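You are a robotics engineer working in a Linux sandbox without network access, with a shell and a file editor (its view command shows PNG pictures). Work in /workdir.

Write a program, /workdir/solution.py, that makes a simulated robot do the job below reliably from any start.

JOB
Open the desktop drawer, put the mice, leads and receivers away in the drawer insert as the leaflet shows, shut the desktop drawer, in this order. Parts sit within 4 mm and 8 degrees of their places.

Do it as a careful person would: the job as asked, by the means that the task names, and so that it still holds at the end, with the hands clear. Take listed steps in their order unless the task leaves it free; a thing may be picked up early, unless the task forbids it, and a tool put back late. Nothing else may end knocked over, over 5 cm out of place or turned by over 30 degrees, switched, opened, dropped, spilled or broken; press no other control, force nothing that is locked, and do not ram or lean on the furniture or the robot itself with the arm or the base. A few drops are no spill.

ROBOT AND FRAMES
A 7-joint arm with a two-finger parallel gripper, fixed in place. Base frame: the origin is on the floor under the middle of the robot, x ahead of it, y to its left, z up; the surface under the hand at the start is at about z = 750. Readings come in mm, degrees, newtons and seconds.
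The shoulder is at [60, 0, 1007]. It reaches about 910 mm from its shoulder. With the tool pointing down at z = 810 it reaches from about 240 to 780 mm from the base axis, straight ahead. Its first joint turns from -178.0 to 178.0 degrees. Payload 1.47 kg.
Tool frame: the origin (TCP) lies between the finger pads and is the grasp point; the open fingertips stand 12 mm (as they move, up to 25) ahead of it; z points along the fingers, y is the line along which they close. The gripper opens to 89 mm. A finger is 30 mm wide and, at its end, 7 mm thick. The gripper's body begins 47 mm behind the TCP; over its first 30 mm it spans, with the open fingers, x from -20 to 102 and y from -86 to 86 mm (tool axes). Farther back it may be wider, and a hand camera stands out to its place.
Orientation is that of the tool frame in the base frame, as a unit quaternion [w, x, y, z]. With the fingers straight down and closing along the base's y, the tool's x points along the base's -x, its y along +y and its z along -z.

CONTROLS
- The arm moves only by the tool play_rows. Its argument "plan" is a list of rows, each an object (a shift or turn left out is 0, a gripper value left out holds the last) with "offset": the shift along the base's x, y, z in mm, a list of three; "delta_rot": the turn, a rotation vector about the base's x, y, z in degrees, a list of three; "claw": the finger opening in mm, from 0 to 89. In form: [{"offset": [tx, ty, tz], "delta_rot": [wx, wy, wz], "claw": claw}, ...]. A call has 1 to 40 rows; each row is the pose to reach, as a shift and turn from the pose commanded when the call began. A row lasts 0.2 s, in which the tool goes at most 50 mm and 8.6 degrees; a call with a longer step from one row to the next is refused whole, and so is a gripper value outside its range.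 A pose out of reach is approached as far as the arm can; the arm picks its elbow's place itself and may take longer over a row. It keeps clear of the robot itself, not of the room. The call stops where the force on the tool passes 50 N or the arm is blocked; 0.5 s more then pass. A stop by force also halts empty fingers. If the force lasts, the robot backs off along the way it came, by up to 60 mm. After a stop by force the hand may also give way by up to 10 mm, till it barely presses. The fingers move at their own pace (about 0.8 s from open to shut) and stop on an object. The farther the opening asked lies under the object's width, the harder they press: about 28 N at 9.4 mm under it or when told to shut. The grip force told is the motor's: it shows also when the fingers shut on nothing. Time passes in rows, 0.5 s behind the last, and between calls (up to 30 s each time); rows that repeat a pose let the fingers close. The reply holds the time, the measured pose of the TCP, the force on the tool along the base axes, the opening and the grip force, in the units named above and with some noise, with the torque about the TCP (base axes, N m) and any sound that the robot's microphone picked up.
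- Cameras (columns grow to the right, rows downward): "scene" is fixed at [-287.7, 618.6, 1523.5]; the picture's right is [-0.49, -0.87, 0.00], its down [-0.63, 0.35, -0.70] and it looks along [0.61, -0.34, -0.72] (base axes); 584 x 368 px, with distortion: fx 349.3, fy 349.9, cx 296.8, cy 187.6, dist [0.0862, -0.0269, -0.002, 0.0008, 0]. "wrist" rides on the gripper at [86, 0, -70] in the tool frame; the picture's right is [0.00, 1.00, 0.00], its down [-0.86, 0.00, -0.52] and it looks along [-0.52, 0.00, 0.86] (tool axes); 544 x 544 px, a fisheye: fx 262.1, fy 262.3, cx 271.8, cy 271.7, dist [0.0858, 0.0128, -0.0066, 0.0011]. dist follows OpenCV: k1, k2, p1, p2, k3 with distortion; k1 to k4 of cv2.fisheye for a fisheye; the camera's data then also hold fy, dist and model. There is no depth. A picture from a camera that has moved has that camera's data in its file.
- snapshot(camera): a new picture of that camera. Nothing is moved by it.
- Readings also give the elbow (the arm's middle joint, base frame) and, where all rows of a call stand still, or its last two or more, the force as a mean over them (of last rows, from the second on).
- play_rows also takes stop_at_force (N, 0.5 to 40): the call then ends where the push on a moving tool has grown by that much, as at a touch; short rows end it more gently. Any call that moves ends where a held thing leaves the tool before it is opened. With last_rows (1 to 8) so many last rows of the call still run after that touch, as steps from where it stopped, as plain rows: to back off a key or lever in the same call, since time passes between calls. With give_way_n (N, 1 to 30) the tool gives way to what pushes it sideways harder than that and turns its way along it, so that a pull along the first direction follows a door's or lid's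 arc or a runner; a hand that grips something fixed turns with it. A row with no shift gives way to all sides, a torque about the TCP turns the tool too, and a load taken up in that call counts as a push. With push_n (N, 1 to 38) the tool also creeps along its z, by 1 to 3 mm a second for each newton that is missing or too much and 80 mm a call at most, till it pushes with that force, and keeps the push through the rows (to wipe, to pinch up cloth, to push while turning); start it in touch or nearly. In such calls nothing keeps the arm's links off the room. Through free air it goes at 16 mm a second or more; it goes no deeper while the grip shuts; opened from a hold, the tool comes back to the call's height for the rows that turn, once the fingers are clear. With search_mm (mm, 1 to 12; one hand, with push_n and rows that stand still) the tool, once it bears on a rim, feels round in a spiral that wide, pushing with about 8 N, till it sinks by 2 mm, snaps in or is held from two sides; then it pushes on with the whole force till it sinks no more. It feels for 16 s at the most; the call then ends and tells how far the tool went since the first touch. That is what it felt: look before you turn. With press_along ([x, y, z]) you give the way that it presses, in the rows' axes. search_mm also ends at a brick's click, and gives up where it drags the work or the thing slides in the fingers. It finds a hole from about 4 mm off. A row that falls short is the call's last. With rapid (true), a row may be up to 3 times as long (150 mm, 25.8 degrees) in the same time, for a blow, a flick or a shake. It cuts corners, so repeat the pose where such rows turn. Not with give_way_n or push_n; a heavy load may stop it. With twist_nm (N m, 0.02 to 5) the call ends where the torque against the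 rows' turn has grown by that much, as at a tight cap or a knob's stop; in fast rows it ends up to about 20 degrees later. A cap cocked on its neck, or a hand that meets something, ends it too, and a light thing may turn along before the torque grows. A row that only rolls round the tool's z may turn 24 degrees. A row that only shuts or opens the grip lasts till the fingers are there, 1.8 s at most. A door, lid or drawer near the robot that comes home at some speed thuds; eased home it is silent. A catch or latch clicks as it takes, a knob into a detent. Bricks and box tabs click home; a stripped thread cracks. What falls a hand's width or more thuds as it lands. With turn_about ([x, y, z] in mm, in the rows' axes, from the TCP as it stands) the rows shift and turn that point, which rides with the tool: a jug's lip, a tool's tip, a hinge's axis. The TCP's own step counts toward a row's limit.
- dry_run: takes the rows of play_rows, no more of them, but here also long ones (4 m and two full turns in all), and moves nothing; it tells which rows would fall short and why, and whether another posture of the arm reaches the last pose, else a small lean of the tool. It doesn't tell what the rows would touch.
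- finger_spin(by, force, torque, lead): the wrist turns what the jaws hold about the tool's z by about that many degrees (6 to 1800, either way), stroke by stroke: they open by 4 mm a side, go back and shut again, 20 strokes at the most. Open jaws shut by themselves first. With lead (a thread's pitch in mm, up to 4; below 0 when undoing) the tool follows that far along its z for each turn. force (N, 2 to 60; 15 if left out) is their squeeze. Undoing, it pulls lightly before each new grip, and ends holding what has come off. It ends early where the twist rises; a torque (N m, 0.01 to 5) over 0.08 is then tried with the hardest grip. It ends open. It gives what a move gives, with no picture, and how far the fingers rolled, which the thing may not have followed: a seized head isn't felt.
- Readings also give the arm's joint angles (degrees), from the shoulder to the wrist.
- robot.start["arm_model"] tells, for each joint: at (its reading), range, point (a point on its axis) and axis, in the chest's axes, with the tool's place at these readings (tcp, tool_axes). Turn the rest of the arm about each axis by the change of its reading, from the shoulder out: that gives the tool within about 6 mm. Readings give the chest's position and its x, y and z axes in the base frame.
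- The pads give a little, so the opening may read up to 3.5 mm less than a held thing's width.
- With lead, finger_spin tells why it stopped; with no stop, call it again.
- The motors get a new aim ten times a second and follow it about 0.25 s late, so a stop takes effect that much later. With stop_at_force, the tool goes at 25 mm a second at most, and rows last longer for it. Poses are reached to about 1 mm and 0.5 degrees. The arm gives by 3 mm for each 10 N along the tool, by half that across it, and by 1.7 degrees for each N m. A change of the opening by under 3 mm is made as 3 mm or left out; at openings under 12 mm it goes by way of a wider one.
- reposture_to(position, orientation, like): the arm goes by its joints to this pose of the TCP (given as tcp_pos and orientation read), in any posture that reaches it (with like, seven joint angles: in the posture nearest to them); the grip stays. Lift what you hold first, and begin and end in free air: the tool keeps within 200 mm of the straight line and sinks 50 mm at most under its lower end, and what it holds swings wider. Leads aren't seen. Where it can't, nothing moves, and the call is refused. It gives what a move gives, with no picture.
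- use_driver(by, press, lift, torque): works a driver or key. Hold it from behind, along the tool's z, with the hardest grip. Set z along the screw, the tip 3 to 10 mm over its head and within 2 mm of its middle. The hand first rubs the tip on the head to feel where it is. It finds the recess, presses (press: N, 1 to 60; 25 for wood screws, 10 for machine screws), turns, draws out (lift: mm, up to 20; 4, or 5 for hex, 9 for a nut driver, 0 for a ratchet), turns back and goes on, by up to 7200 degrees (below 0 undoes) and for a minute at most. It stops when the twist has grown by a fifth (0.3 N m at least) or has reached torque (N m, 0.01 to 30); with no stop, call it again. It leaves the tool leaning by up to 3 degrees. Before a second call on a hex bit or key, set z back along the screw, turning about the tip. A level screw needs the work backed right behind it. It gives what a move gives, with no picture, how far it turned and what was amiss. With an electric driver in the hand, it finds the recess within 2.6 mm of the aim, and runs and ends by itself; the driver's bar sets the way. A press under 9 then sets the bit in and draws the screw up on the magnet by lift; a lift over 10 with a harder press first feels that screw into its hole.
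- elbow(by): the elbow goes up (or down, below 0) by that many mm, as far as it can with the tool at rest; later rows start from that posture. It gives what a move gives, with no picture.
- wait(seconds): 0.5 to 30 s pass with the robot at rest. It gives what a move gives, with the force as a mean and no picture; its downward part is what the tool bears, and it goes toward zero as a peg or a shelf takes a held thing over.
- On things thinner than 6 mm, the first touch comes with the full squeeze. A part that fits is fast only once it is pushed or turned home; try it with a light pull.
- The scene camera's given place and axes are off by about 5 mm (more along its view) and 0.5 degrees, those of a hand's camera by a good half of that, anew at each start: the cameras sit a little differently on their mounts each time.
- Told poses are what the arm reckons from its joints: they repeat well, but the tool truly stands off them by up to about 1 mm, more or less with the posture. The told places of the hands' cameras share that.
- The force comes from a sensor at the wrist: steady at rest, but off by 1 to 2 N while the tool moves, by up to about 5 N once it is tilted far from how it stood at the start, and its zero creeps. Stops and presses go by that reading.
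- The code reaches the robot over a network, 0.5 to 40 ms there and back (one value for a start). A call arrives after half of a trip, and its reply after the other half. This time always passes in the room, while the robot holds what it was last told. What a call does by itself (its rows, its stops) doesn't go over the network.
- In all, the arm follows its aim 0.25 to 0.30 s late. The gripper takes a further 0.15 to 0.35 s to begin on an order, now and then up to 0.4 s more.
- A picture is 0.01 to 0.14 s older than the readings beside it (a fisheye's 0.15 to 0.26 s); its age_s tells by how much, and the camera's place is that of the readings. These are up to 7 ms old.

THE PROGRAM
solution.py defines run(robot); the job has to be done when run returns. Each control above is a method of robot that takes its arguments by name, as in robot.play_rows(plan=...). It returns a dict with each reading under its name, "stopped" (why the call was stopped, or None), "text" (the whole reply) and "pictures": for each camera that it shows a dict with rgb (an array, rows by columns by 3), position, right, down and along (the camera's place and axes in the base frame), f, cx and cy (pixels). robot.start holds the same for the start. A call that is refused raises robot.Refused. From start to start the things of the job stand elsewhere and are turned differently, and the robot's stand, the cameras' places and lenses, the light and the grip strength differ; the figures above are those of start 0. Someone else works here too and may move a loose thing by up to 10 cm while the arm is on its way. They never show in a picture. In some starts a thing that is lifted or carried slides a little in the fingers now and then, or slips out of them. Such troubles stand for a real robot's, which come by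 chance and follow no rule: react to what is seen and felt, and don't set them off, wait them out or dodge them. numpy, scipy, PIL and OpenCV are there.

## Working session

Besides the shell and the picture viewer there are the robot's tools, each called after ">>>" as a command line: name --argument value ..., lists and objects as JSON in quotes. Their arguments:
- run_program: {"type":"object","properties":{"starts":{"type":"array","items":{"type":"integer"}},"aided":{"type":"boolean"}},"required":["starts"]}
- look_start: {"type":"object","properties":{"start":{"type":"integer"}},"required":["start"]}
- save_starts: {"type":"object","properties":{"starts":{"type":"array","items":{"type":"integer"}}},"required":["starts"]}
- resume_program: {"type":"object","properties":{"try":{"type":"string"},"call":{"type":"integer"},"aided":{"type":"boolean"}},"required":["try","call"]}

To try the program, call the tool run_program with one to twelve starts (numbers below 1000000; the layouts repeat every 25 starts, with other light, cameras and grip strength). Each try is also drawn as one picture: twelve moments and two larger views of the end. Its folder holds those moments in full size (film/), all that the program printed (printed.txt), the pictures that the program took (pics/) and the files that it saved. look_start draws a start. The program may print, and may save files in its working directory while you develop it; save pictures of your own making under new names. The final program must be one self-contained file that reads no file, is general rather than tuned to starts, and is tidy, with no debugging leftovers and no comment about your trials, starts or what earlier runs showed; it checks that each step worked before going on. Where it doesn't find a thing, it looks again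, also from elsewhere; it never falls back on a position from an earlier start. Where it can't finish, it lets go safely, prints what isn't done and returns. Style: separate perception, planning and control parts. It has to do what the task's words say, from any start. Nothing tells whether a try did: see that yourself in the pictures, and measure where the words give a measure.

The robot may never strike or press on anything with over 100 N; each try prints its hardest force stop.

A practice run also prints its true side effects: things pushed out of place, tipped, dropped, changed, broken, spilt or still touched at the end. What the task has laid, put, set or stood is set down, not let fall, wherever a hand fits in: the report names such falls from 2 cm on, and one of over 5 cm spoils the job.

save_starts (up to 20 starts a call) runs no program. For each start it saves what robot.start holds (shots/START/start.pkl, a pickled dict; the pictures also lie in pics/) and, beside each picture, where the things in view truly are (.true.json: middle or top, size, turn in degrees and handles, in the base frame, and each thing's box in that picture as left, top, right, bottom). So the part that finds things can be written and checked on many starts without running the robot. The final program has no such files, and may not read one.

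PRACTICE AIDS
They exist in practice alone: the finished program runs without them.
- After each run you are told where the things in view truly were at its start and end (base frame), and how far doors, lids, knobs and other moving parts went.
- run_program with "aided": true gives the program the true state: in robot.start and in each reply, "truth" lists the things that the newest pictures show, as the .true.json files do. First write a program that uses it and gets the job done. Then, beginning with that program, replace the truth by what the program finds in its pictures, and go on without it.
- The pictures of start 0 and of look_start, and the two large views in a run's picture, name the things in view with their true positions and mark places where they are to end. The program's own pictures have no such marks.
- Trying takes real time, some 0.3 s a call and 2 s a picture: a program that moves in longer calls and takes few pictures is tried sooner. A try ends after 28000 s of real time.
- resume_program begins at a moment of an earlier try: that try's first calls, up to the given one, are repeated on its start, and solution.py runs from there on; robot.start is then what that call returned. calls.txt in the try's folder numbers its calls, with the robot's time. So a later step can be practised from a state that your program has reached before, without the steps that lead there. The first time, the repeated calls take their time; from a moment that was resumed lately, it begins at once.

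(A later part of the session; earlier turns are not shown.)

```bash
cd /workdir && cat src/c3_things.py src/c4_tumbled.py
```

```text
# ---- The things

FLAT = np.array([1, 1, 0, 0, 0, 2])  # the freedom of a thing that lies flat on a known surface
END_FOR_END = turn(z=180)


@functools.lru_cache(maxsize=None)
def shape_of(kind, backdrop):
    """The kind's edges in front of the "desk", the blue "insert" or "anything"."""
    lines, small = [], kind in (RECEIVER, *LYING_RECEIVERS)
    if small and (backdrop == "desk" or kind.standing):  # only the top stands out
        top = rounded_rectangle(0, 0, *np.ptp(kind.body[:, :2], axis=0) - 0.6, 1) + kind.top - (0, 0, 0.3)
        return Shape([(top, LIGHT_LEFT)], step=1.5)
    if kind in MICE:
        lines = with_mirror_image(MOUSE_WELL, DARK_LEFT) + sum(map(dark_line, MOUSE_SEAMS), [])
    if kind is BLACK_MOUSE:
        lines += with_mirror_image(MOUSE_WHEEL, LIGHT_LEFT)
    if kind is LEAD:
        lines = [(LEAD_BAND, BLUE_LEFT)] + with_mirror_image(LEAD_PLUG_SIDE, LIGHT_LEFT)
        lines += [(apply(END_FOR_END, corners), contrast) for corners, contrast in lines]
    if kind is LEAD_ON_SIDE:
        lines = [(apply(end, LEAD_BAND) * (0.7, 1, 1.5), BLUE_LEFT) for end in (IDENTITY, END_FOR_END)]
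    dark = {"desk": MUCH_DARKER_LEFT, "insert": GREY_LEFT, "anything": BLACK_LEFT}[backdrop]
    outline = LIGHT_LEFT if kind.light else DARK_BLUISH_LEFT if kind is STAND else dark
    body = kind.body[kind.body[:, 2] > 5] if kind is WHITE_MOUSE else kind.body  # its foot is in shade
    return Shape(lines, [(body, outline)], step=1.5 if small else 3)


def other_way_round(kind, pose):
    return pose @ shift(*kind.top) @ END_FOR_END @ shift(*-kind.top)


def grey_at(view, pose, points):
    return view.colours(view.project(apply(pose, points))).mean(-1)


def blueness(colours):
    return (colours[..., 2] - colours[..., 0]) / (colours.mean(-1) + 15)


def heading_evidence(kind, pose, view):
    """Above 0 where the thing's wheel or silver plug is at the end that the pose says."""
    def stands_out(candidate, line, half_width):
        points = np.linspace(*line, 7)[:, None] + grid(np.linspace(-half_width, half_width, 13), [0], [0])
        profile = grey_at(view, candidate, points).mean(0)
        return np.abs(profile - np.linspace(profile[0], profile[-1], len(profile))).max() + 3

    def mark(candidate):
        if kind in MICE:
            return stands_out(candidate, np.multiply(MOUSE_WHEEL, (0, 1, 1)), 9)
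        if kind in LYING_RECEIVERS:
            return stands_out(candidate, [(0, y, 0.8 * kind.size[2]) for y in (-10, -15)], 12)
        return grey_at(view, candidate, np.array(LEAD_PLUG)[:, None] + grid((-1.5, 0, 1.5), [0], [0])).max(1).mean()

    ends = apply(pose, grid([0], (-25, 25), [kind.size[2]]))
    if kind not in (*MICE, LEAD, *LYING_RECEIVERS) or not view.sees(ends).all():
        return 0.0
    return float(np.log((mark(pose) + 1) / (mark(other_way_round(kind, pose)) + 1)))


def fit_thing(kind, pose, views, error, backdrop="desk", blinds=()):
    """Fit a thing whose pose is known to about error mm, and find which way round it lies."""
    def fit_from(start):
        return fit_shape(shape_of(kind, backdrop), start, views, FLAT * error, reach, blinds)

    pixel = min(np.linalg.norm(view.eye - pose[:3, 3]) / view.focal[0] for view in views)
    reach = int(np.clip(2 * error / pixel, 4, 24))
    fit = fit_from(pose)
    if error > 4 and 0.15 < fit.support < 0.8:
        others = [fit_from(pose @ displacement(sign * error * np.array(step))) for sign in (1, -1)
                  for step in ((1, 0, 0, 0, 0, 0), (0, 1, 0, 0, 0, 0), (0, 0, 0, 0, 0, 1.5))]
        fit = max([fit] + others, key=lambda entry: entry.support)
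    if kind in MICE_ON_SIDE:
        return max(fit, fit_from(other_way_round(kind, fit.pose)), key=lambda entry: entry.support)
    if sum(heading_evidence(kind, fit.pose, view) for view in views) < -0.1:
        fit = fit_from(other_way_round(kind, fit.pose))
    return fit


class SurfaceMap:
    """The desk or the insert as one view shows it, drawn from above."""

    STEP = 2.5
    LEVEL = 14.0  # what is this high over the surface is drawn in its true place

    def __init__(self, view, frame, ranges, backdrop, blinds):
        self.view, self.frame, self.backdrop = view, frame, backdrop
        self.origin = np.array(ranges)[:, 0]
        axes = [np.arange(low, high, self.STEP) for low, high in ranges]
        points = apply(frame, grid(*axes, [self.LEVEL])).reshape(*map(len, axes), 3)
        self.points = points
        self.seen = view.sees(points, blinds) & (unit(view.eye - points)[..., 2] > 0.55)
        colours = view.colours(view.project(points)).clip(0, 255)
        colours[~self.seen] = np.median(colours[self.seen], axis=0) if self.seen.any() else 128
        if backdrop == "desk":
            ground = cv2.medianBlur(colours.astype(np.uint8), 81).astype(np.float32)
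            tone = colours[..., :2].mean(-1) / (ground[..., :2].mean(-1) + 1)
            self.light = np.clip((tone - 1) / 0.35, 0, 1)
            self.dark = np.clip((0.85 - ndimage.grey_opening(tone, 7)) / 0.5, 0, 1)
        else:
            blue = blueness(cv2.GaussianBlur(colours, (0, 0), 0.6))
            ground = np.median(colours[blue >= np.median(blue)], axis=0)
            foreign = np.clip(2 - 3 * blue / max(blueness(ground), 0.1), 0, 1)
            tone = colours[..., 0] / ground[2]
            self.light, self.dark = foreign * (tone > 1), foreign * (tone < 0.75)

    def cells(self, points):
        cells = (apply(inverse(self.frame), points)[..., :2] - self.origin) / self.STEP
        return tuple(np.moveaxis(np.clip(cells.round(), 0, np.subtract(self.seen.shape, 1)), -1, 0)
                     .astype(int))

    def drawn_at(self, points):
        """Where points of any height are drawn, in cells and fractions of cells."""
        eye, points = (apply(inverse(self.frame), part) for part in (self.view.eye, points))
        rays = points - eye
        spots = eye[:2] + rays[..., :2] * (self.LEVEL - eye[2]) / np.minimum(rays[..., 2:], -1)
        return (spots - self.origin) / self.STEP

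    def shows_bare(self, points):
        cells = self.cells(points)
        return self.seen[cells] & (np.maximum(self.light, self.dark)[cells] < 0.5)

    def sighted(self, pose, height):
        """Where a thing is whose patch is drawn at the pose, but is at this height over the surface."""
        ray = self.view.eye - apply(pose, (0, 0, self.LEVEL))
        return shift(*ray[:2] * (height - self.LEVEL) / ray[2]) @ pose

    def patches(self, width, length, light, least):
        """Poses at which a patch of this size stands out from what is around it, best first."""
        seen = self.seen.astype(np.float32)
        strength = ((self.light if light else self.dark) * seen).astype(np.float32)
        side = np.arange(-26, 27) * self.STEP
        spots, yaws, scores = grid(side, side, [0]), np.arange(0, 180, 15), []
        for yaw in yaws:
            x, y, _ = np.abs(apply(turn(z=-yaw), spots)).T
            beyond = np.maximum(x - width / 2, y - length / 2).reshape(len(side), -1)
            means = []
            for part in (beyond < -2, (beyond > 4) & (beyond < 12)):
                kernel = (part / part.sum()).astype(np.float32)
                share, total = (cv2.filter2D(m, -1, kernel, borderType=cv2.BORDER_CONSTANT)
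                                for m in (seen, strength))
                means.append(total / np.maximum(share, 0.8 if not means else 0.3))
            scores.append(means[0] - means[1])
        best = np.max(scores, axis=0)
        peaks = np.argwhere((best == ndimage.maximum_filter(best, 13)) & (best > least))
        return [self.frame @ shift(*(self.origin + peak * self.STEP))
                @ turn(z=yaws[np.argmax([score[tuple(peak)] for score in scores])])
                for peak in sorted(peaks, key=lambda peak: -best[tuple(peak)])[:6]]


def has_marks(kind, pose, views):
    """Whether a mouse shows its wheel, and a lead its blue band and its plug, in any of the views."""
    def band(view):
        points = grid((-4, 0, 4), (-30, 0, 30), [kind.size[2] - 1])
        blue = blueness(view.colours(view.project(apply(pose, points))).reshape(3, 3, 3).mean(0))
        return blue[1] - max(blue[0], blue[2])

    if kind in (*MICE, LEAD) and max(heading_evidence(kind, pose, view) for view in views) < 0.5:
        return False
    return kind.name != LEAD.name or max(map(band, views)) > 0.15


def overlap(first, second):
    """Whether two things would take up the same room."""
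    return first.box.distance(second.middle) < 3 or second.box.distance(first.middle) < 3


def is_outside(thing, boxes):
    return all(box.distance(thing.middle) > 3 for box in boxes)


def views_showing(maps, pose):
    """Of the maps' views that show this spot, the three that look down on it most steeply."""
    views = [surface.view for surface in maps if surface.seen[surface.cells(pose[:3, 3])]]
    return sorted(views, key=lambda view: -unit(view.eye - pose[:3, 3])[2])[:3]


def best_first(found):
    """The things of (score, thing) pairs by falling score, leaving out any that overlap a better one."""
    things = []
    for _, thing in sorted(found, key=lambda entry: -entry[0]):
        if not any(overlap(thing, other) for other in things):
            things.append(thing)
    return things


def find_things(maps, kinds, blinds):
    """All things of these kinds that lie flat on the desk, the clearest first."""
    found = []
    for kind in kinds:
        width = np.ptp(kind.body[:, 0]) - 1
        settled = []
        for surface in maps:
            for pose in surface.patches(width, kind.size[1] - 4, kind.light, 0.25):
                views = views_showing(maps, pose)
                if not views or any(gap(pose, done)[0] < 25 for done in settled):
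                    continue
                fit = fit_thing(kind, pose, views, 6, "desk", blinds)
                thing = Thing(kind, fit.pose)
                if (fit.support > (0.55 if kind.standing else 0.42) and fit.seen > 0.4
                        and has_marks(kind, fit.pose, views) and is_outside(thing, blinds)):
                    found.append((fit.support - 0.2 * (kind is STAND), thing))
                    settled += [fit.pose] * (fit.support > 0.65)
    return best_first(found)


def is_white(thing, views):
    """Whether the top of a small thing is lighter than what is round it, on every side."""
    width, length = np.ptp(thing.kind.body[:, :2], axis=0)
    top = thing.pose @ shift(*thing.kind.top)
    sides = np.array([(1, 0, 0), (-1, 0, 0), (0, 1, 0), (0, -1, 0)]) * (width / 2 + 14, length / 2 + 14, 0)
    inside = grid((-width / 4, width / 4), (-length / 4, length / 4), [0])
    ratios = [grey_at(view, top, inside).mean() / np.sort(grey_at(view, top, sides))[-2] for view in views]
    return np.median(ratios) > 1.15


def find_strays(maps, known, blinds):
    """Receivers that stand or lie on the mapped surface, or lie on the stand, the clearest first."""
    found = []
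    for surface in maps:
        for pose in surface.patches(14, 18, True, 0.2):
            views = views_showing(maps, pose)
            under = {thing.kind for thing in known if thing.box.distance(apply(pose, (0, 0, 14))) < 4}
            if not views or under - {STAND}:
                continue
            ways = [(RECEIVER, 0), *itertools.product(LYING_RECEIVERS, {0, STAND.size[2] * bool(under)})]
            for kind, floor in ways:
                start = raised(surface.sighted(pose, floor + kind.size[2]), floor) @ shift(*-kind.top[:2])
                fit = fit_thing(kind, start @ turn(z=90 * (kind is RECEIVER)), views, 5, "desk", blinds)
                thing = Thing(kind, fit.pose)
                if (fit.support > 0.6 and fit.seen > 0.6 and is_white(thing, views)
                        and is_outside(thing, blinds) and not any(overlap(thing, other) for other in known)):
                    found.append((fit.support * fit.seen ** 0.5, thing))
    return best_first(found)


def receivers_in(stand, maps):
    """The receivers that stand in the slots of the stand."""
    found = []
    for slot in (stand.pose @ slot for slot in STAND_SLOTS):
        views = views_showing(maps, slot)
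        fit = views and fit_thing(RECEIVER, slot, views, 2)
        if fit and fit.support > 0.65 and gap(fit.pose, slot)[0] < 3.5:
            found.append(Thing(RECEIVER, slot))
    return found


def insert_shape():
    holes = [rounded_rectangle(*pocket[:2, 3], *size) for pockets, size in
             ((MOUSE_POCKETS, (61, 105, 20)), (LEAD_POCKETS, (30.4, 86, 7))) for pocket in pockets]
    shape = Shape([(hole, DARK_LEFT) for hole in holes], step=2.5)
    shape.lines += [Edges.line(rounded_rectangle(*slot[:2, 3], 12.8, 5.2, 0.2), DARK_LEFT, 1.2)
                    for slot in RECEIVER_SLOTS]
    return shape


def fit_insert(pose, views, error, blinds):
    return fit_shape(insert_shape(), pose, views, (error, error, 0, 0, 0, error / 6), 4 + 3 * error, blinds)


def fit_held(kind, tool, hold, view):
    """The tool's pose in the frame of the thing that it holds, which may have slid from hold."""
    across = np.abs(hold[:3, 1])
    freedom = np.r_[np.array([0.7, 0.7, 2]) - 0.4 * across, 0.5 + across]
    expected, shape = tool @ inverse(hold), shape_of(kind, "insert")
    lengthwise = (0,) if kind is RECEIVER else (0, -7, 7, -14, 14, -21, 21)
    fits = [(fit_shape(shape, shift(z=-slide) @ expected @ shift(y=y), [view], freedom * (1 + abs(y) / 7), 8),
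             0.05 * bool(y) + 0.01 * bool(slide)) for y in lengthwise for slide in (0, 5)]
    best, _ = max(fits, key=lambda entry: entry[0].support - entry[1])
    return inverse(best.pose) @ tool if best.support > 0.35 else hold


# ---- Things that have fallen on or against something, and may lie at any angle

WAYS_TO_LIE = {**{mouse: (mouse, back, side) for mouse, back, side in zip(MICE, MICE_ON_BACK, MICE_ON_SIDE)},
               LEAD: (LEAD,), RECEIVER: LYING_RECEIVERS}
COMPASS = np.array([(np.cos(angle), np.sin(angle)) for angle in np.radians(np.arange(0, 360, 15))])


class Patches:
    """A map's votes on where a thing of some kind may be: above 0 for, below 0 against."""

    def __init__(self, surface, kind, known, walls):
        self.surface, rays = surface, surface.points - surface.view.eye
        feet = surface.points - rays * (surface.LEVEL - 1) / rays[..., 2:]
        telling = (surface.seen & surface.view.sees(feet, walls)).astype(np.float32)
        for thing in known:
            if thing.kind.light == kind.light:
                cells = surface.drawn_at(apply(thing.pose, thing.kind.body))
                outline = cv2.convexHull(cells[:, ::-1].round().astype(np.int32))
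                cv2.fillConvexPoly(telling, outline, 0)
                cv2.polylines(telling, [outline], True, 0, 2)
        light, dark = np.minimum(2 * surface.light, 1), surface.dark
        own, other = (light, dark) if kind.light else (dark, light)
        if kind is LEAD:  # its band and its plug make gaps in it
            own = cv2.morphologyEx(own * telling * (ndimage.maximum_filter(light, 3) < 0.5), cv2.MORPH_CLOSE,
                                   cv2.getStructuringElement(cv2.MORPH_ELLIPSE, (13, 13)))
        self.votes = (telling * np.maximum(1.6 * own - 0.6, 0.3 * other - 0.6)).astype(np.float32)
        self.blurred = ndimage.gaussian_filter(self.votes, np.median(kind.size) / 4 / surface.STEP)

    def votes_for(self, points):
        return ndimage.map_coordinates(self.blurred, self.surface.drawn_at(points).T, order=1)

    def votes_within(self, bodies):
        """For each of these convex bodies, the sum of the votes within its outline."""
        cells = self.surface.drawn_at(bodies)
        middles = cells.mean(1, keepdims=True)
        corners = np.take_along_axis(cells - middles, (cells @ COMPASS.T).argmax(1)[..., None], 1)
        sides = np.roll(corners, -1, axis=1) - corners
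        areas = (corners[..., 0] * sides[..., 1] - corners[..., 1] * sides[..., 0]) / 2
        spots = np.array([middles + outward * (corners + along * sides) for along in (1 / 6, 1 / 2, 5 / 6)
                          for outward in np.sqrt(np.arange(0.1, 1, 0.2))], np.float32)
        votes = cv2.remap(self.votes.T, spots.reshape(len(spots), -1, 2), None, cv2.INTER_LINEAR)
        return (votes.mean(0).reshape(areas.shape) * areas).sum(1)


def likely_spots(kind, patches, cabinet):
    """Points in the room at which several maps agree that there is something, the surest first."""
    step = max(min(kind.size) / 4, 4)
    points = apply(cabinet.pose, grid(*(np.arange(*span, step) for span in (*DESK_STRIP, (4, 100)))))
    votes = sum(part.votes_for(points) for part in patches)
    while votes.max() > 0.6:
        spot = points[votes.argmax()]
        votes[np.linalg.norm(points - spot, axis=1) < 0.6 * max(kind.size)] = 0
        yield spot


def fit_patches(kind, spot, patches, cabinet):
    """The pose near the spot in which the kind covers the patches best, and how well it does."""
    body = kind.body[::2] - (0, 0, kind.size[2] / 2)
    floor = cabinet.insert[2, 3] - 9 if cabinet.contains(spot) else DESK_HEIGHT
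    area = np.prod(sorted(kind.size)[1:]) / SurfaceMap.STEP ** 2

    def misfit(numbers):
        turns = Rotation.from_euler("ZXY", numbers[3:].T, degrees=True).as_matrix()
        bodies = body @ turns.transpose(0, 2, 1) + numbers[:3].T[:, None]
        buried = np.maximum(floor - bodies[..., 2].min(1), 0)
        return buried / 10 - sum(part.votes_within(bodies) for part in patches) / area

    reach = 0.45 * max(kind.size)
    bounds = [(middle - reach, middle + reach) for middle in spot] + [(-200, 200), (-75, 75), (-45, 45)]
    best = optimize.differential_evolution(misfit, bounds, popsize=12, maxiter=80, tol=0.005, polish=False,
                                           recombination=0.9, vectorized=True, updating="deferred", seed=0)
    yaw, pitch, roll = best.x[3:]
    middle = shift(*best.x[:3]) @ turn(z=yaw) @ turn(x=pitch) @ turn(y=roll)
    return middle @ shift(z=-kind.size[2] / 2), -best.fun


def levelled(pose):
    """The pose, laid flat on the desk if it is nearly so."""
    if pose[2, 3] > DESK_HEIGHT + 4 or pose[2, 2] < 0.99:
        return pose
    return shift(*pose[:2, 3], DESK_HEIGHT) @ turn(z=bearing(pose[:3, 0]))


def find_tumbled(kind, maps, known, cabinet):
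    """Things of this kind, other than the known ones, however they lie; the clearest first."""
    walls = cabinet.boxes()[:-1]
    patches = [Patches(surface, kind, known, [wall.grown(1) for wall in walls]) for surface in maps]
    found = []
    for spot in itertools.islice(likely_spots(kind, patches, cabinet), 3):
        telling = [part for part in patches if abs(part.votes_for(spot[None])[0]) > 0.02]
        views = sorted({part.surface.view for part in telling},
                       key=lambda view: np.linalg.norm(view.eye - spot))[:4]
        for way in WAYS_TO_LIE[kind]:
            pose, cover = fit_patches(way, spot, telling, cabinet)
            for start in (pose, other_way_round(way, pose)):
                fit = fit_shape(shape_of(way, "anything"), start, views, (3, 3, 3, 6, 4, 4), 6, walls)
                thing = Thing(way, levelled(fit.pose))
                marked = way in MICE and has_marks(way, fit.pose, views)
                if (fit.support > (0.6 if kind is RECEIVER else 0.42) and cover > 0.5 and is_outside(thing, walls)
                        and not any(overlap(thing, other) for other in known)):
                    found.append((fit.support * cover * (1 + 0.1 * fit.pose[2, 2] + 0.25 * marked), thing))
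    return best_first(found)


def searches_for(kind, world, desk, insert, thorough):
    """What one search after another finds of a kind that is missing; desk and insert are maps."""
    cabinet = world.cabinet
    if kind is RECEIVER:
        yield find_strays(desk, world.things(), cabinet.boxes())
        yield find_strays(insert, world.things(), cabinet.blinds())
    if insert:
        yield find_tumbled(kind, insert, world.things(), cabinet)
    if thorough:
        ways = [way for way in FALLEN if way.standing is kind and kind is not RECEIVER]
        yield [thing for thing in find_things(desk, ways, cabinet.boxes())
               if not any(overlap(thing, other) for other in world.things())]
        yield find_tumbled(kind, desk + insert, world.things(), cabinet)


def take_stock(world, desk, insert, thorough):
    """Find the loose things anew, in maps of the desk and of the insert."""
    world.maps = desk
    world.learn(find_things(desk, (*MICE, LEAD, STAND), world.cabinet.boxes()))
    for stand in world.all_loose(STAND):
        world.learn(world.loose + receivers_in(stand, desk))
    for kind in world.missing():
        for found in searches_for(kind, world, desk, insert, thorough):
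            world.learn(world.loose + found)
            if kind not in world.missing():
                break
```

```bash
cd /workdir && cat src/d_planning.py
```

```text
# ======================================================================================
# Planning
# ======================================================================================

SHOULDER = np.array([60.0, 0.0, 1007.0])
WRIST_BEHIND_TCP, WRIST_OFFSET = 247.0, 76.0
MAX_STRETCH = 640.0       # from the shoulder to the wrist
MAX_WRIST_ROLL = 166.0    # of the last joint
MAST_BEARING = 102.0      # farther to the left, the mast on the robot's stand is in the forearm's way
MAST_SWIVEL = 30.0        # of the elbow, to get round the mast
FINGER_PLAY = 14.0        # by so much the fingers open wider than what they go for
LOOK_HEIGHT = 55.0        # from so far above its grip the hand looks at a thing
HOVER = 22.0              # so far over the insert a thing is held while its place is looked at
CARRY_HEIGHT = 45.0       # a load is lifted by so much, to pass over what lies on the desk
LEAST_ROOM = 2.0          # round the hand at a grip
HEADROOM = 100.0          # so far up the way has to be free from a grip


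def pointing_down(azimuth, lean=0.0):
    """A tool orientation with the camera on the azimuth's side, raised by the lean."""
    return turn(z=azimuth) @ turn(x=180) @ turn(y=lean)


def wrist_of(tool):
    return tool[:3, 3] - WRIST_BEHIND_TCP * tool[:3, 2] - SHOULDER


def wrist_roll(tool):
    """The last joint's angle at this tool pose, with the elbow up."""
    return wrap(bearing(wrist_of(tool)) - bearing(tool[:3, 0]))


def stretch(tool):
    wrist = wrist_of(tool)
    outward = unit(wrist * (1, 1, 0))
    outward = unit(outward - tool[:3, 2] * (outward @ tool[:3, 2]))
    return float(np.linalg.norm(wrist - WRIST_OFFSET * outward))


def within_reach(tool):
    roll = wrist_roll(tool) + swivel_for(tool)
    return 150 < stretch(tool) < MAX_STRETCH and abs(roll) < MAX_WRIST_ROLL


def past_mast(tool):
    """By how many degrees the wrist is farther to the left than it can be with the elbow up."""
    return max(bearing(wrist_of(tool)) - MAST_BEARING, 0)


def swivel_for(tool):
    return MAST_SWIVEL if past_mast(tool) else 0


def joints_for(tool, swivel):
    """Rough joint angles for a tool pose, with the elbow up or swivelled so far to the right."""
    upper_arm, forearm = 297.7, 351.2
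    wrist, length = wrist_of(tool), min(stretch(tool), MAX_STRETCH)
    lean = np.degrees(np.arctan2(tool[:3, 2] @ unit(wrist * (1, 1, 0)), -tool[2, 2]))
    rise = np.arcsin(np.clip((wrist[2] - WRIST_OFFSET * np.sin(np.radians(lean))) / length, -1, 1))
    spread = np.arccos((upper_arm ** 2 + length ** 2 - forearm ** 2) / (2 * upper_arm * length))
    bend = np.arccos((upper_arm ** 2 + forearm ** 2 - length ** 2) / (2 * upper_arm * forearm))
    shoulder, elbow = 79.8 - np.degrees(rise + spread), 202.9 - np.degrees(bend)
    if not swivel:
        return [bearing(wrist), shoulder, 0, elbow, 0, 180 - shoulder - elbow - lean, wrist_roll(tool)]
    upper = turn(*unit(wrist) * swivel) @ turn(z=bearing(wrist)) @ turn(y=shoulder)
    hand = inverse(upper @ turn(y=elbow)) @ tool @ turn(z=180)
    first, last = (Rotation.from_matrix(part[:3, :3]).as_euler("ZYZ", degrees=True) for part in (upper, hand))
    return [*first, elbow, *last]


@functools.lru_cache(maxsize=None)
def hand_points(opening):
    """Points on the hand. The fingers' points come first; their count is given too."""
    fingers = np.vstack([box.surface(8) for box in finger_boxes(opening)])
    rest = np.vstack([box.surface(14) for box in (HAND_BODY, *HAND_FITTINGS)])
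    return np.vstack([fingers, rest]), len(fingers)


def least_distance(points, boxes, enough=30.0):
    """The distance between the points and the nearest box, told exactly up to enough."""
    middle = points.mean(0)
    radius = np.linalg.norm(points - middle, axis=1).max()
    near = [box for box in boxes if box.distance(middle) < radius + enough]
    return min([enough] + [float(box.distance(points).min()) for box in near])


class Room:
    """What the hand has to keep clear of: obstacles, and floors that it may come close to."""

    def __init__(self, world):
        *walls, insert = world.cabinet.boxes()
        self.cabinet = world.cabinet
        self.obstacles = walls + [thing.box for thing in world.things()]
        self.floors = [insert, Box((-2000, 2000), (-2000, 2000), (0, DESK_HEIGHT))]

    def clearance(self, tool, opening, load=None, touched=()):
        """The room left round the hand and round its load, a box in the tool frame.

        The load may brush along the touched obstacles.
        """
        points, count = hand_points(round(opening))
        fingers, rest = np.split(apply(tool, points), [count])
        lowest = fingers[fingers[:, 2] < fingers[:, 2].min() + 15]
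        rooms = [least_distance(rest, self.obstacles + self.floors) - 3, least_distance(fingers, self.obstacles),
                 3 * least_distance(lowest, self.floors) + 5]
        if load:
            points = apply(tool, load.surface(10))
            rooms += [least_distance(points, [box for box in self.obstacles if box not in touched]),
                      least_distance(points, self.floors) + 7]
        return min(rooms)

    def way_out(self, tool, opening, load=None):
        """Poses that lead from a grip to where the way up is free, and the room left on the way.

        From under the drawer's handle a load is drawn forward. Empty fingers pass along the thing,
        and go back along themselves where one of them is under it.
        """
        if not (within_reach(tool) and within_reach(raised(tool, HEADROOM))):
            return None, 0.0
        at_grip = self.clearance(tool, opening)
        if at_grip < LEAST_ROOM:
            return None, 0.0
        points = apply(tool, load.surface(10)) if load else None
        touched = [box for box in self.obstacles if load and least_distance(points, [box], 5) < LEAST_ROOM]
        forward, along = -self.cabinet.pose[:3, 1], unit(tool[:3, 0] * (1, 1, 0))
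        sidestep = shift(*35 * (forward if load else along * np.sign(along @ forward)))
        ways = [[tool], [tool, raised(tool, 5), sidestep @ raised(tool, 5)]]
        for way in [[tool, tool @ shift(z=-45)]] if abs(tool[2, 1]) > 0.5 and not load else ways:
            room = at_grip
            for pose in way[1:] + [raised(way[-1], height) for height in np.linspace(20, HEADROOM, 5)]:
                room = min(room, self.clearance(pose, opening, load, touched))
                if room < LEAST_ROOM:
                    break
            else:
                return way, room
        return None, 0.0

    def ways(self, tool, transfer):
        """The ways out from the transfer's grip at this pose, with empty fingers and with the load."""
        grip = transfer.grip
        return [self.way_out(tool, grip.opening, load)[0] for load in (None, grip.load(transfer.thing.kind))]

    def route(self, start, goal, roll_now, opening, load=None):
        """Legs that lead up from start, across as low as is safe, and down to goal."""
        roll = roll_now + wrap(wrist_roll(start) - roll_now)
        swing = wrap(bearing(wrist_of(goal)) - bearing(wrist_of(start))) - (wrist_roll(goal) - roll)
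        low, high = sorted((start[2, 3], goal[2, 3]))
        for level in np.arange(min(low + HEADROOM - LOOK_HEIGHT, high), high + 300, 15):
            first, last = (raised(pose, max(level - pose[2, 3], 0)) for pose in (start, goal))
            across = Leg(first, last, swing)
            if self.is_free(across, 12, opening, load):
                return [Leg(start, first), across, Leg(last, goal)]
        return None

    def is_free(self, leg, margin, opening, load=None):
        count = 2 + int(max(np.linalg.norm(leg.way) / 15, leg.angle / 8))
        return all(self.clearance(leg.at(share), opening, load) > margin
                   for share in np.linspace(0, 1, count))

    def hides(self, tool, point):
        """Whether the drawer's front stands between the hand's camera and the point."""
        return bool(self.cabinet.front_box().grown(4).hides(apply(tool, CAMERA), np.array([point]))[0])


class Leg:
    """A straight move on which the tool swings about the vertical by a given angle."""

    def __init__(self, start, goal, swing=None):
        if swing is None:
            swing = wrap(bearing(goal[:3, 0]) - bearing(start[:3, 0]))
        self.start, self.swing = start, swing
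        self.way = goal[:3, 3] - start[:3, 3]
        self.tilt = difference(start, turn(z=-swing) @ goal)[1]
        self.angle = abs(swing) + np.linalg.norm(self.tilt)

    def at(self, share):
        pose = turn(z=share * self.swing) @ turn(*share * self.tilt) @ self.start
        pose[:3, 3] = self.start[:3, 3] + share * self.way
        return pose

    def rows(self, step):
        """Poses at most step mm and 8 degrees apart, setting off and arriving gently."""
        rows = max(np.linalg.norm(self.way) / step, self.angle / 8)
        if rows < 0.005:
            return []
        paces = np.r_[1 / 3, 2 / 3, np.ones(max(int(np.ceil(rows)) - 2, 0)), 2 / 3, 1 / 3]
        return [self.at(share) for share in np.cumsum(paces) / paces.sum()]


@dataclass(eq=False)
class Grip:
    hold: np.ndarray      # the tool in the thing's frame, once the fingers are shut
    approach: np.ndarray  # the same before; the fingers may come aslant and right the thing
    width: float
    opening: float
    cost: float

    def load(self, kind):
        return kind.box(inverse(self.hold))


def grip_at(kind, azimuth, lean=0, aside=0, slant=0, lift=0, skew=0, up=(0, 0, 1)):
    """A grip with the fingertips' middle so far aside, towards the camera, of the thing's middle.

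    Lean, slant and skew turn the hand about its y, x and z from upright; up is in the thing's frame.
    """
    width = kind.size[0 if azimuth % 180 else 1]
    cost = abs(lean) / 6 + abs(aside) / 5 + abs(slant) / 2 + lift + abs(skew) / 4 + 10 * (azimuth % 180 == 0)
    x, y, z = apply(turn(z=-azimuth), up)
    roll, lean = np.degrees(np.arctan2(-y, z)), lean - np.degrees(np.arcsin(x))
    height = kind.grip_height + lift + FINGER_HALF_WIDTH * abs(np.sin(np.radians(lean)))
    middle = turn(z=azimuth) @ shift(z=kind.size[2] / 2)
    tips = shift(aside, 0, height - kind.size[2] / 2)
    tool = pointing_down(0, lean) @ shift(z=-fingertip_reach(width))
    askew = middle @ turn(x=roll) @ turn(z=skew)
    span = max(width, 2 * np.abs(apply(inverse(askew), kind.body)[:, 1]).max() - 2)
    return Grip(middle @ tips @ tool, askew @ tips @ turn(x=slant) @ tool, width,
                min(span + FINGER_PLAY, FULL_OPENING), cost)


@functools.lru_cache(maxsize=32)
def grips_for(kind, up=None):
    """The ways to take a thing from above, plainest first. For one that is astray, up is given."""
    small = kind.name == RECEIVER.name
    azimuths = (90, -90, 0, 180) if kind is LEAD or up and kind.size[1] < FULL_OPENING else (90, -90)
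    if up:
        lifts = np.multiply((0, 0.2, 0.4), kind.size[2] - kind.grip_height)
        more = [(0, 9, -9) if small else (0, 12, -12, 24, -24), (0, 12, -12), lifts,
                (0, 22, -22) if small else [0], [up]]
    else:
        more = [] if small else [(0, 11, -11), (0, 9, -9)]
    choices = itertools.product(azimuths, (0, 10, -10, 18, -18, 28), *more)
    return sorted((grip_at(kind, *choice) for choice in choices), key=lambda grip: grip.cost)


def rightings_for(kind):
    """Grips on a fallen thing, each with a pose in its frame in which it stands or tips upright."""
    def tipped(rotation, y=0):
        pose = shift(y=y) @ turn(*rotation) @ shift(z=-kind.size[2] / 2)
        return raised(pose, -kind.box(pose).surface()[:, 2].min())

    if kind in LYING_RECEIVERS:
        return [(grip_at(kind, -90, lean=52, aside=-1.3), tipped((90, 0, 0)))]
    if kind in MICE_ON_BACK:  # end over end, to come down where it lay
        return [(grip_at(kind, -90 * end, lean=60, aside=-15), tipped((118 * end, 0, 0), 39 * end))
                for end in (1, -1)]
    lift, angle = (9, 45) if kind is LEAD_ON_SIDE else (0, 38)
    return [(grip_at(kind, azimuth, lift=lift), tipped((0, -angle, 0))) for azimuth in (90, -90)]


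@dataclass(eq=False)
class Transfer:
    thing: Thing
    grip: Grip
    goal: np.ndarray
    cost: float
    place: Place = None  # if the goal is in the insert


def grips_on(world, thing):
    return grips_for(thing.kind, tuple(thing.pose[2, :3].round(3)) if thing in world.astray() else None)


def penalty(room, kind, tool, grip, straight=False):
    """The cost of having the hand with its load at this pose; infinite where it can't be."""
    way, spare = room.way_out(tool, grip.opening, grip.load(kind))
    if way is None or straight and len(way) > 1 or room.way_out(tool, grip.opening)[0] is None:
        return np.inf
    return max(12 - spare, 0) / 2 + max(abs(wrist_roll(tool)) - 140, 0) / 10 + past_mast(tool) / 5


def plan_transfer(world, thing, goal, place=None, grips=None):
    """The best way to take the thing and put it at the goal, or None."""
    room, best, least = Room(world.without(thing)), None, np.inf
    for grip in grips or grips_on(world, thing):
        if grip.cost >= least:
            break
        if not within_reach(thing.pose @ grip.approach):
            continue
        if place and room.hides(raised(goal @ grip.hold, place.depth + HOVER), goal[:3, 3]):
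            continue
        cost = grip.cost + penalty(room, thing.kind, goal @ grip.hold, grip, bool(place))
        if cost < least:
            cost += penalty(room, thing.kind, thing.pose @ grip.approach, grip)
            if cost < least:
                best, least = Transfer(thing, grip, goal, cost, place), cost
    return best


def cheapest(transfers):
    return min(filter(None, transfers), key=lambda transfer: transfer.cost, default=None)


def plan_stowing(world, thing):
    """The best way to put the thing into an empty place, or first to stand it up; or None."""
    def goal(place):
        pose = world.pose_of(place)
        about_face = thing.kind is RECEIVER and pose[:3, 0] @ thing.pose[:3, 0] < 0
        return pose @ END_FOR_END if about_face else pose

    if thing.kind.standing:
        return cheapest(plan_transfer(world, thing, thing.pose @ tipped, grips=[grip])
                        for grip, tipped in rightings_for(thing.kind))
    return cheapest(plan_transfer(world, thing, goal(place), place)
                    for place in world.empty_places(thing.kind))


def can_be_stowed(world, thing, pose):
    """Whether, with the drawer open, the thing or its riders can go from this pose to the insert."""
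    parts = world.moved(thing, pose)
    earlier = STOWING_ORDER[:STOWING_ORDER.index(thing.kind)] if thing.kind in (*MICE, LEAD) else ()
    rest = [other for other in world.without(thing).loose if other.kind not in earlier]
    then = replace(world, loose=rest + parts).with_drawer_open()
    return all(plan_stowing(then, part) for part in parts if part.kind is not STAND)


def plan_parking(world, thing):
    """A way to put the thing elsewhere on the desk, from where it can be stowed; or None."""
    room = Room(world.without(thing))
    usable = (grip for grip in grips_on(world, thing)
              if penalty(room, thing.kind, thing.pose @ grip.approach, grip) < np.inf)
    grips = list(itertools.islice(usable, 30))
    for spot in itertools.islice(parking_spots(world, thing), 60 if grips else 0):
        transfer = plan_transfer(world, thing, spot, grips=grips)
        if transfer and can_be_stowed(world, thing, spot):
            return transfer
    return None


def plan_making_room(world, things):
    """A way to park one of the things or, if none can be, one of their neighbours."""
    def nearness(other):
        return min(gap(other.pose, thing.pose)[0] for thing in things)

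    candidates = sorted((other for other in world.movable() if nearness(other) < 160),
                        key=lambda other: (nearness(other), -other.middle[2]))
    return next(filter(None, (plan_parking(world, thing) for thing in candidates)), None)


def blocks_drawer(cabinet, thing):
    return least_distance(thing.box.surface(10), drawer_sweep(cabinet)) < 6


def in_the_way(world):
    """The things that the drawer would push, or that couldn't be stowed once it is open."""
    things = [thing for thing in world.movable() if thing.on_desk]
    return ([thing for thing in things if blocks_drawer(world.cabinet, thing)]
            or [thing for thing in things if not can_be_stowed(world, thing, thing.pose)])


def handle_grip(cabinet):
    """The tool pose for the drawer's handle, leaning away from the front panel."""
    side = 0 if abs(wrist_roll(cabinet.pose @ shift(*HANDLE) @ pointing_down(0))) < 90 else 180
    return cabinet.drawer @ shift(*HANDLE) @ turn(x=20) @ pointing_down(side) @ shift(z=-12)


def drawer_sweep(cabinet):
    """The room that the drawer, its handle and the hand on it take up on their way out."""
    reach = DRAWER_TRAVEL - HANDLE[1]
    return [Box((-HALF_FRONT, HALF_FRONT), (-DRAWER_TRAVEL, 20), (0, CABINET_TOP), cabinet.pose),
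            Box((-53, 53), (-reach - 6, 0), (46, 62), cabinet.pose),
            Box((-16, 16), (-reach - 45, 0), (33, 100), cabinet.pose)]


def parking_spots(world, thing):
    """Free poses on the desk, out of the drawer's way, the handiest first."""
    cabinet = world.cabinet
    here = inverse(cabinet.pose) @ thing.pose
    yaws = [0, 90, -90]
    if thing.kind is STAND:
        yaws = [bearing(here[:3, 0])]
    (left, right), (front, _) = DESK_STRIP
    spots = grid(np.arange(left + 60, right - 59, 20), np.arange(front + 35, 0, 15), yaws)
    radii = np.linalg.norm((apply(cabinet.pose, spots * (1, 1, 0)) - SHOULDER)[:, :2], axis=1)
    costs = (np.linalg.norm(spots[:, :2] - here[:2, 3], axis=1) + 1.5 * np.abs(spots[:, 2])
             + 3 * np.maximum(np.abs(radii - 480) - 150, 0))
    outline = thing.kind.box().surface(15)
    taken = [other.box.grown(24) for other in world.without(thing).loose]
    taken += [box.grown(14) for box in drawer_sweep(cabinet)]
    taken.append(Box((-HALF_FRONT - 50, HALF_FRONT + 50), (-DRAWER_TRAVEL, 260), (0, 100), cabinet.pose))
    offered = [here] if thing.on_desk else []
    for x, y, yaw in spots[np.argsort(costs)]:
        local = shift(x, y) @ turn(z=yaw)
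        if any(np.all(np.less(gap(local, other), (26, 20))) for other in offered):
            continue
        points = apply(cabinet.pose @ local, outline)
        if past_mast(cabinet.pose @ local):
            continue
        if (apply(local, outline)[:, 1].min() > front + 12 and least_distance(points, taken) > 0
                and world.is_bare(points[thing.box.distance(points) > 25])):
            offered.append(local)
            yield cabinet.pose @ local


def vantage(cabinet, x, y, height, lean):
    """A pose from which the camera looks down on the desk, with the cabinet at the picture's top."""
    pose = cabinet.pose @ shift(x, y, height) @ pointing_down(90, lean)
    while past_mast(pose):
        pose = shift(*SHOULDER) @ turn(z=-2) @ shift(*-SHOULDER) @ pose
    inward = shift(*unit((SHOULDER - pose[:3, 3]) * (1, 1, 0)) * 10)
    while stretch(pose) > MAX_STRETCH - 20:
        pose = inward @ pose
    return pose
```

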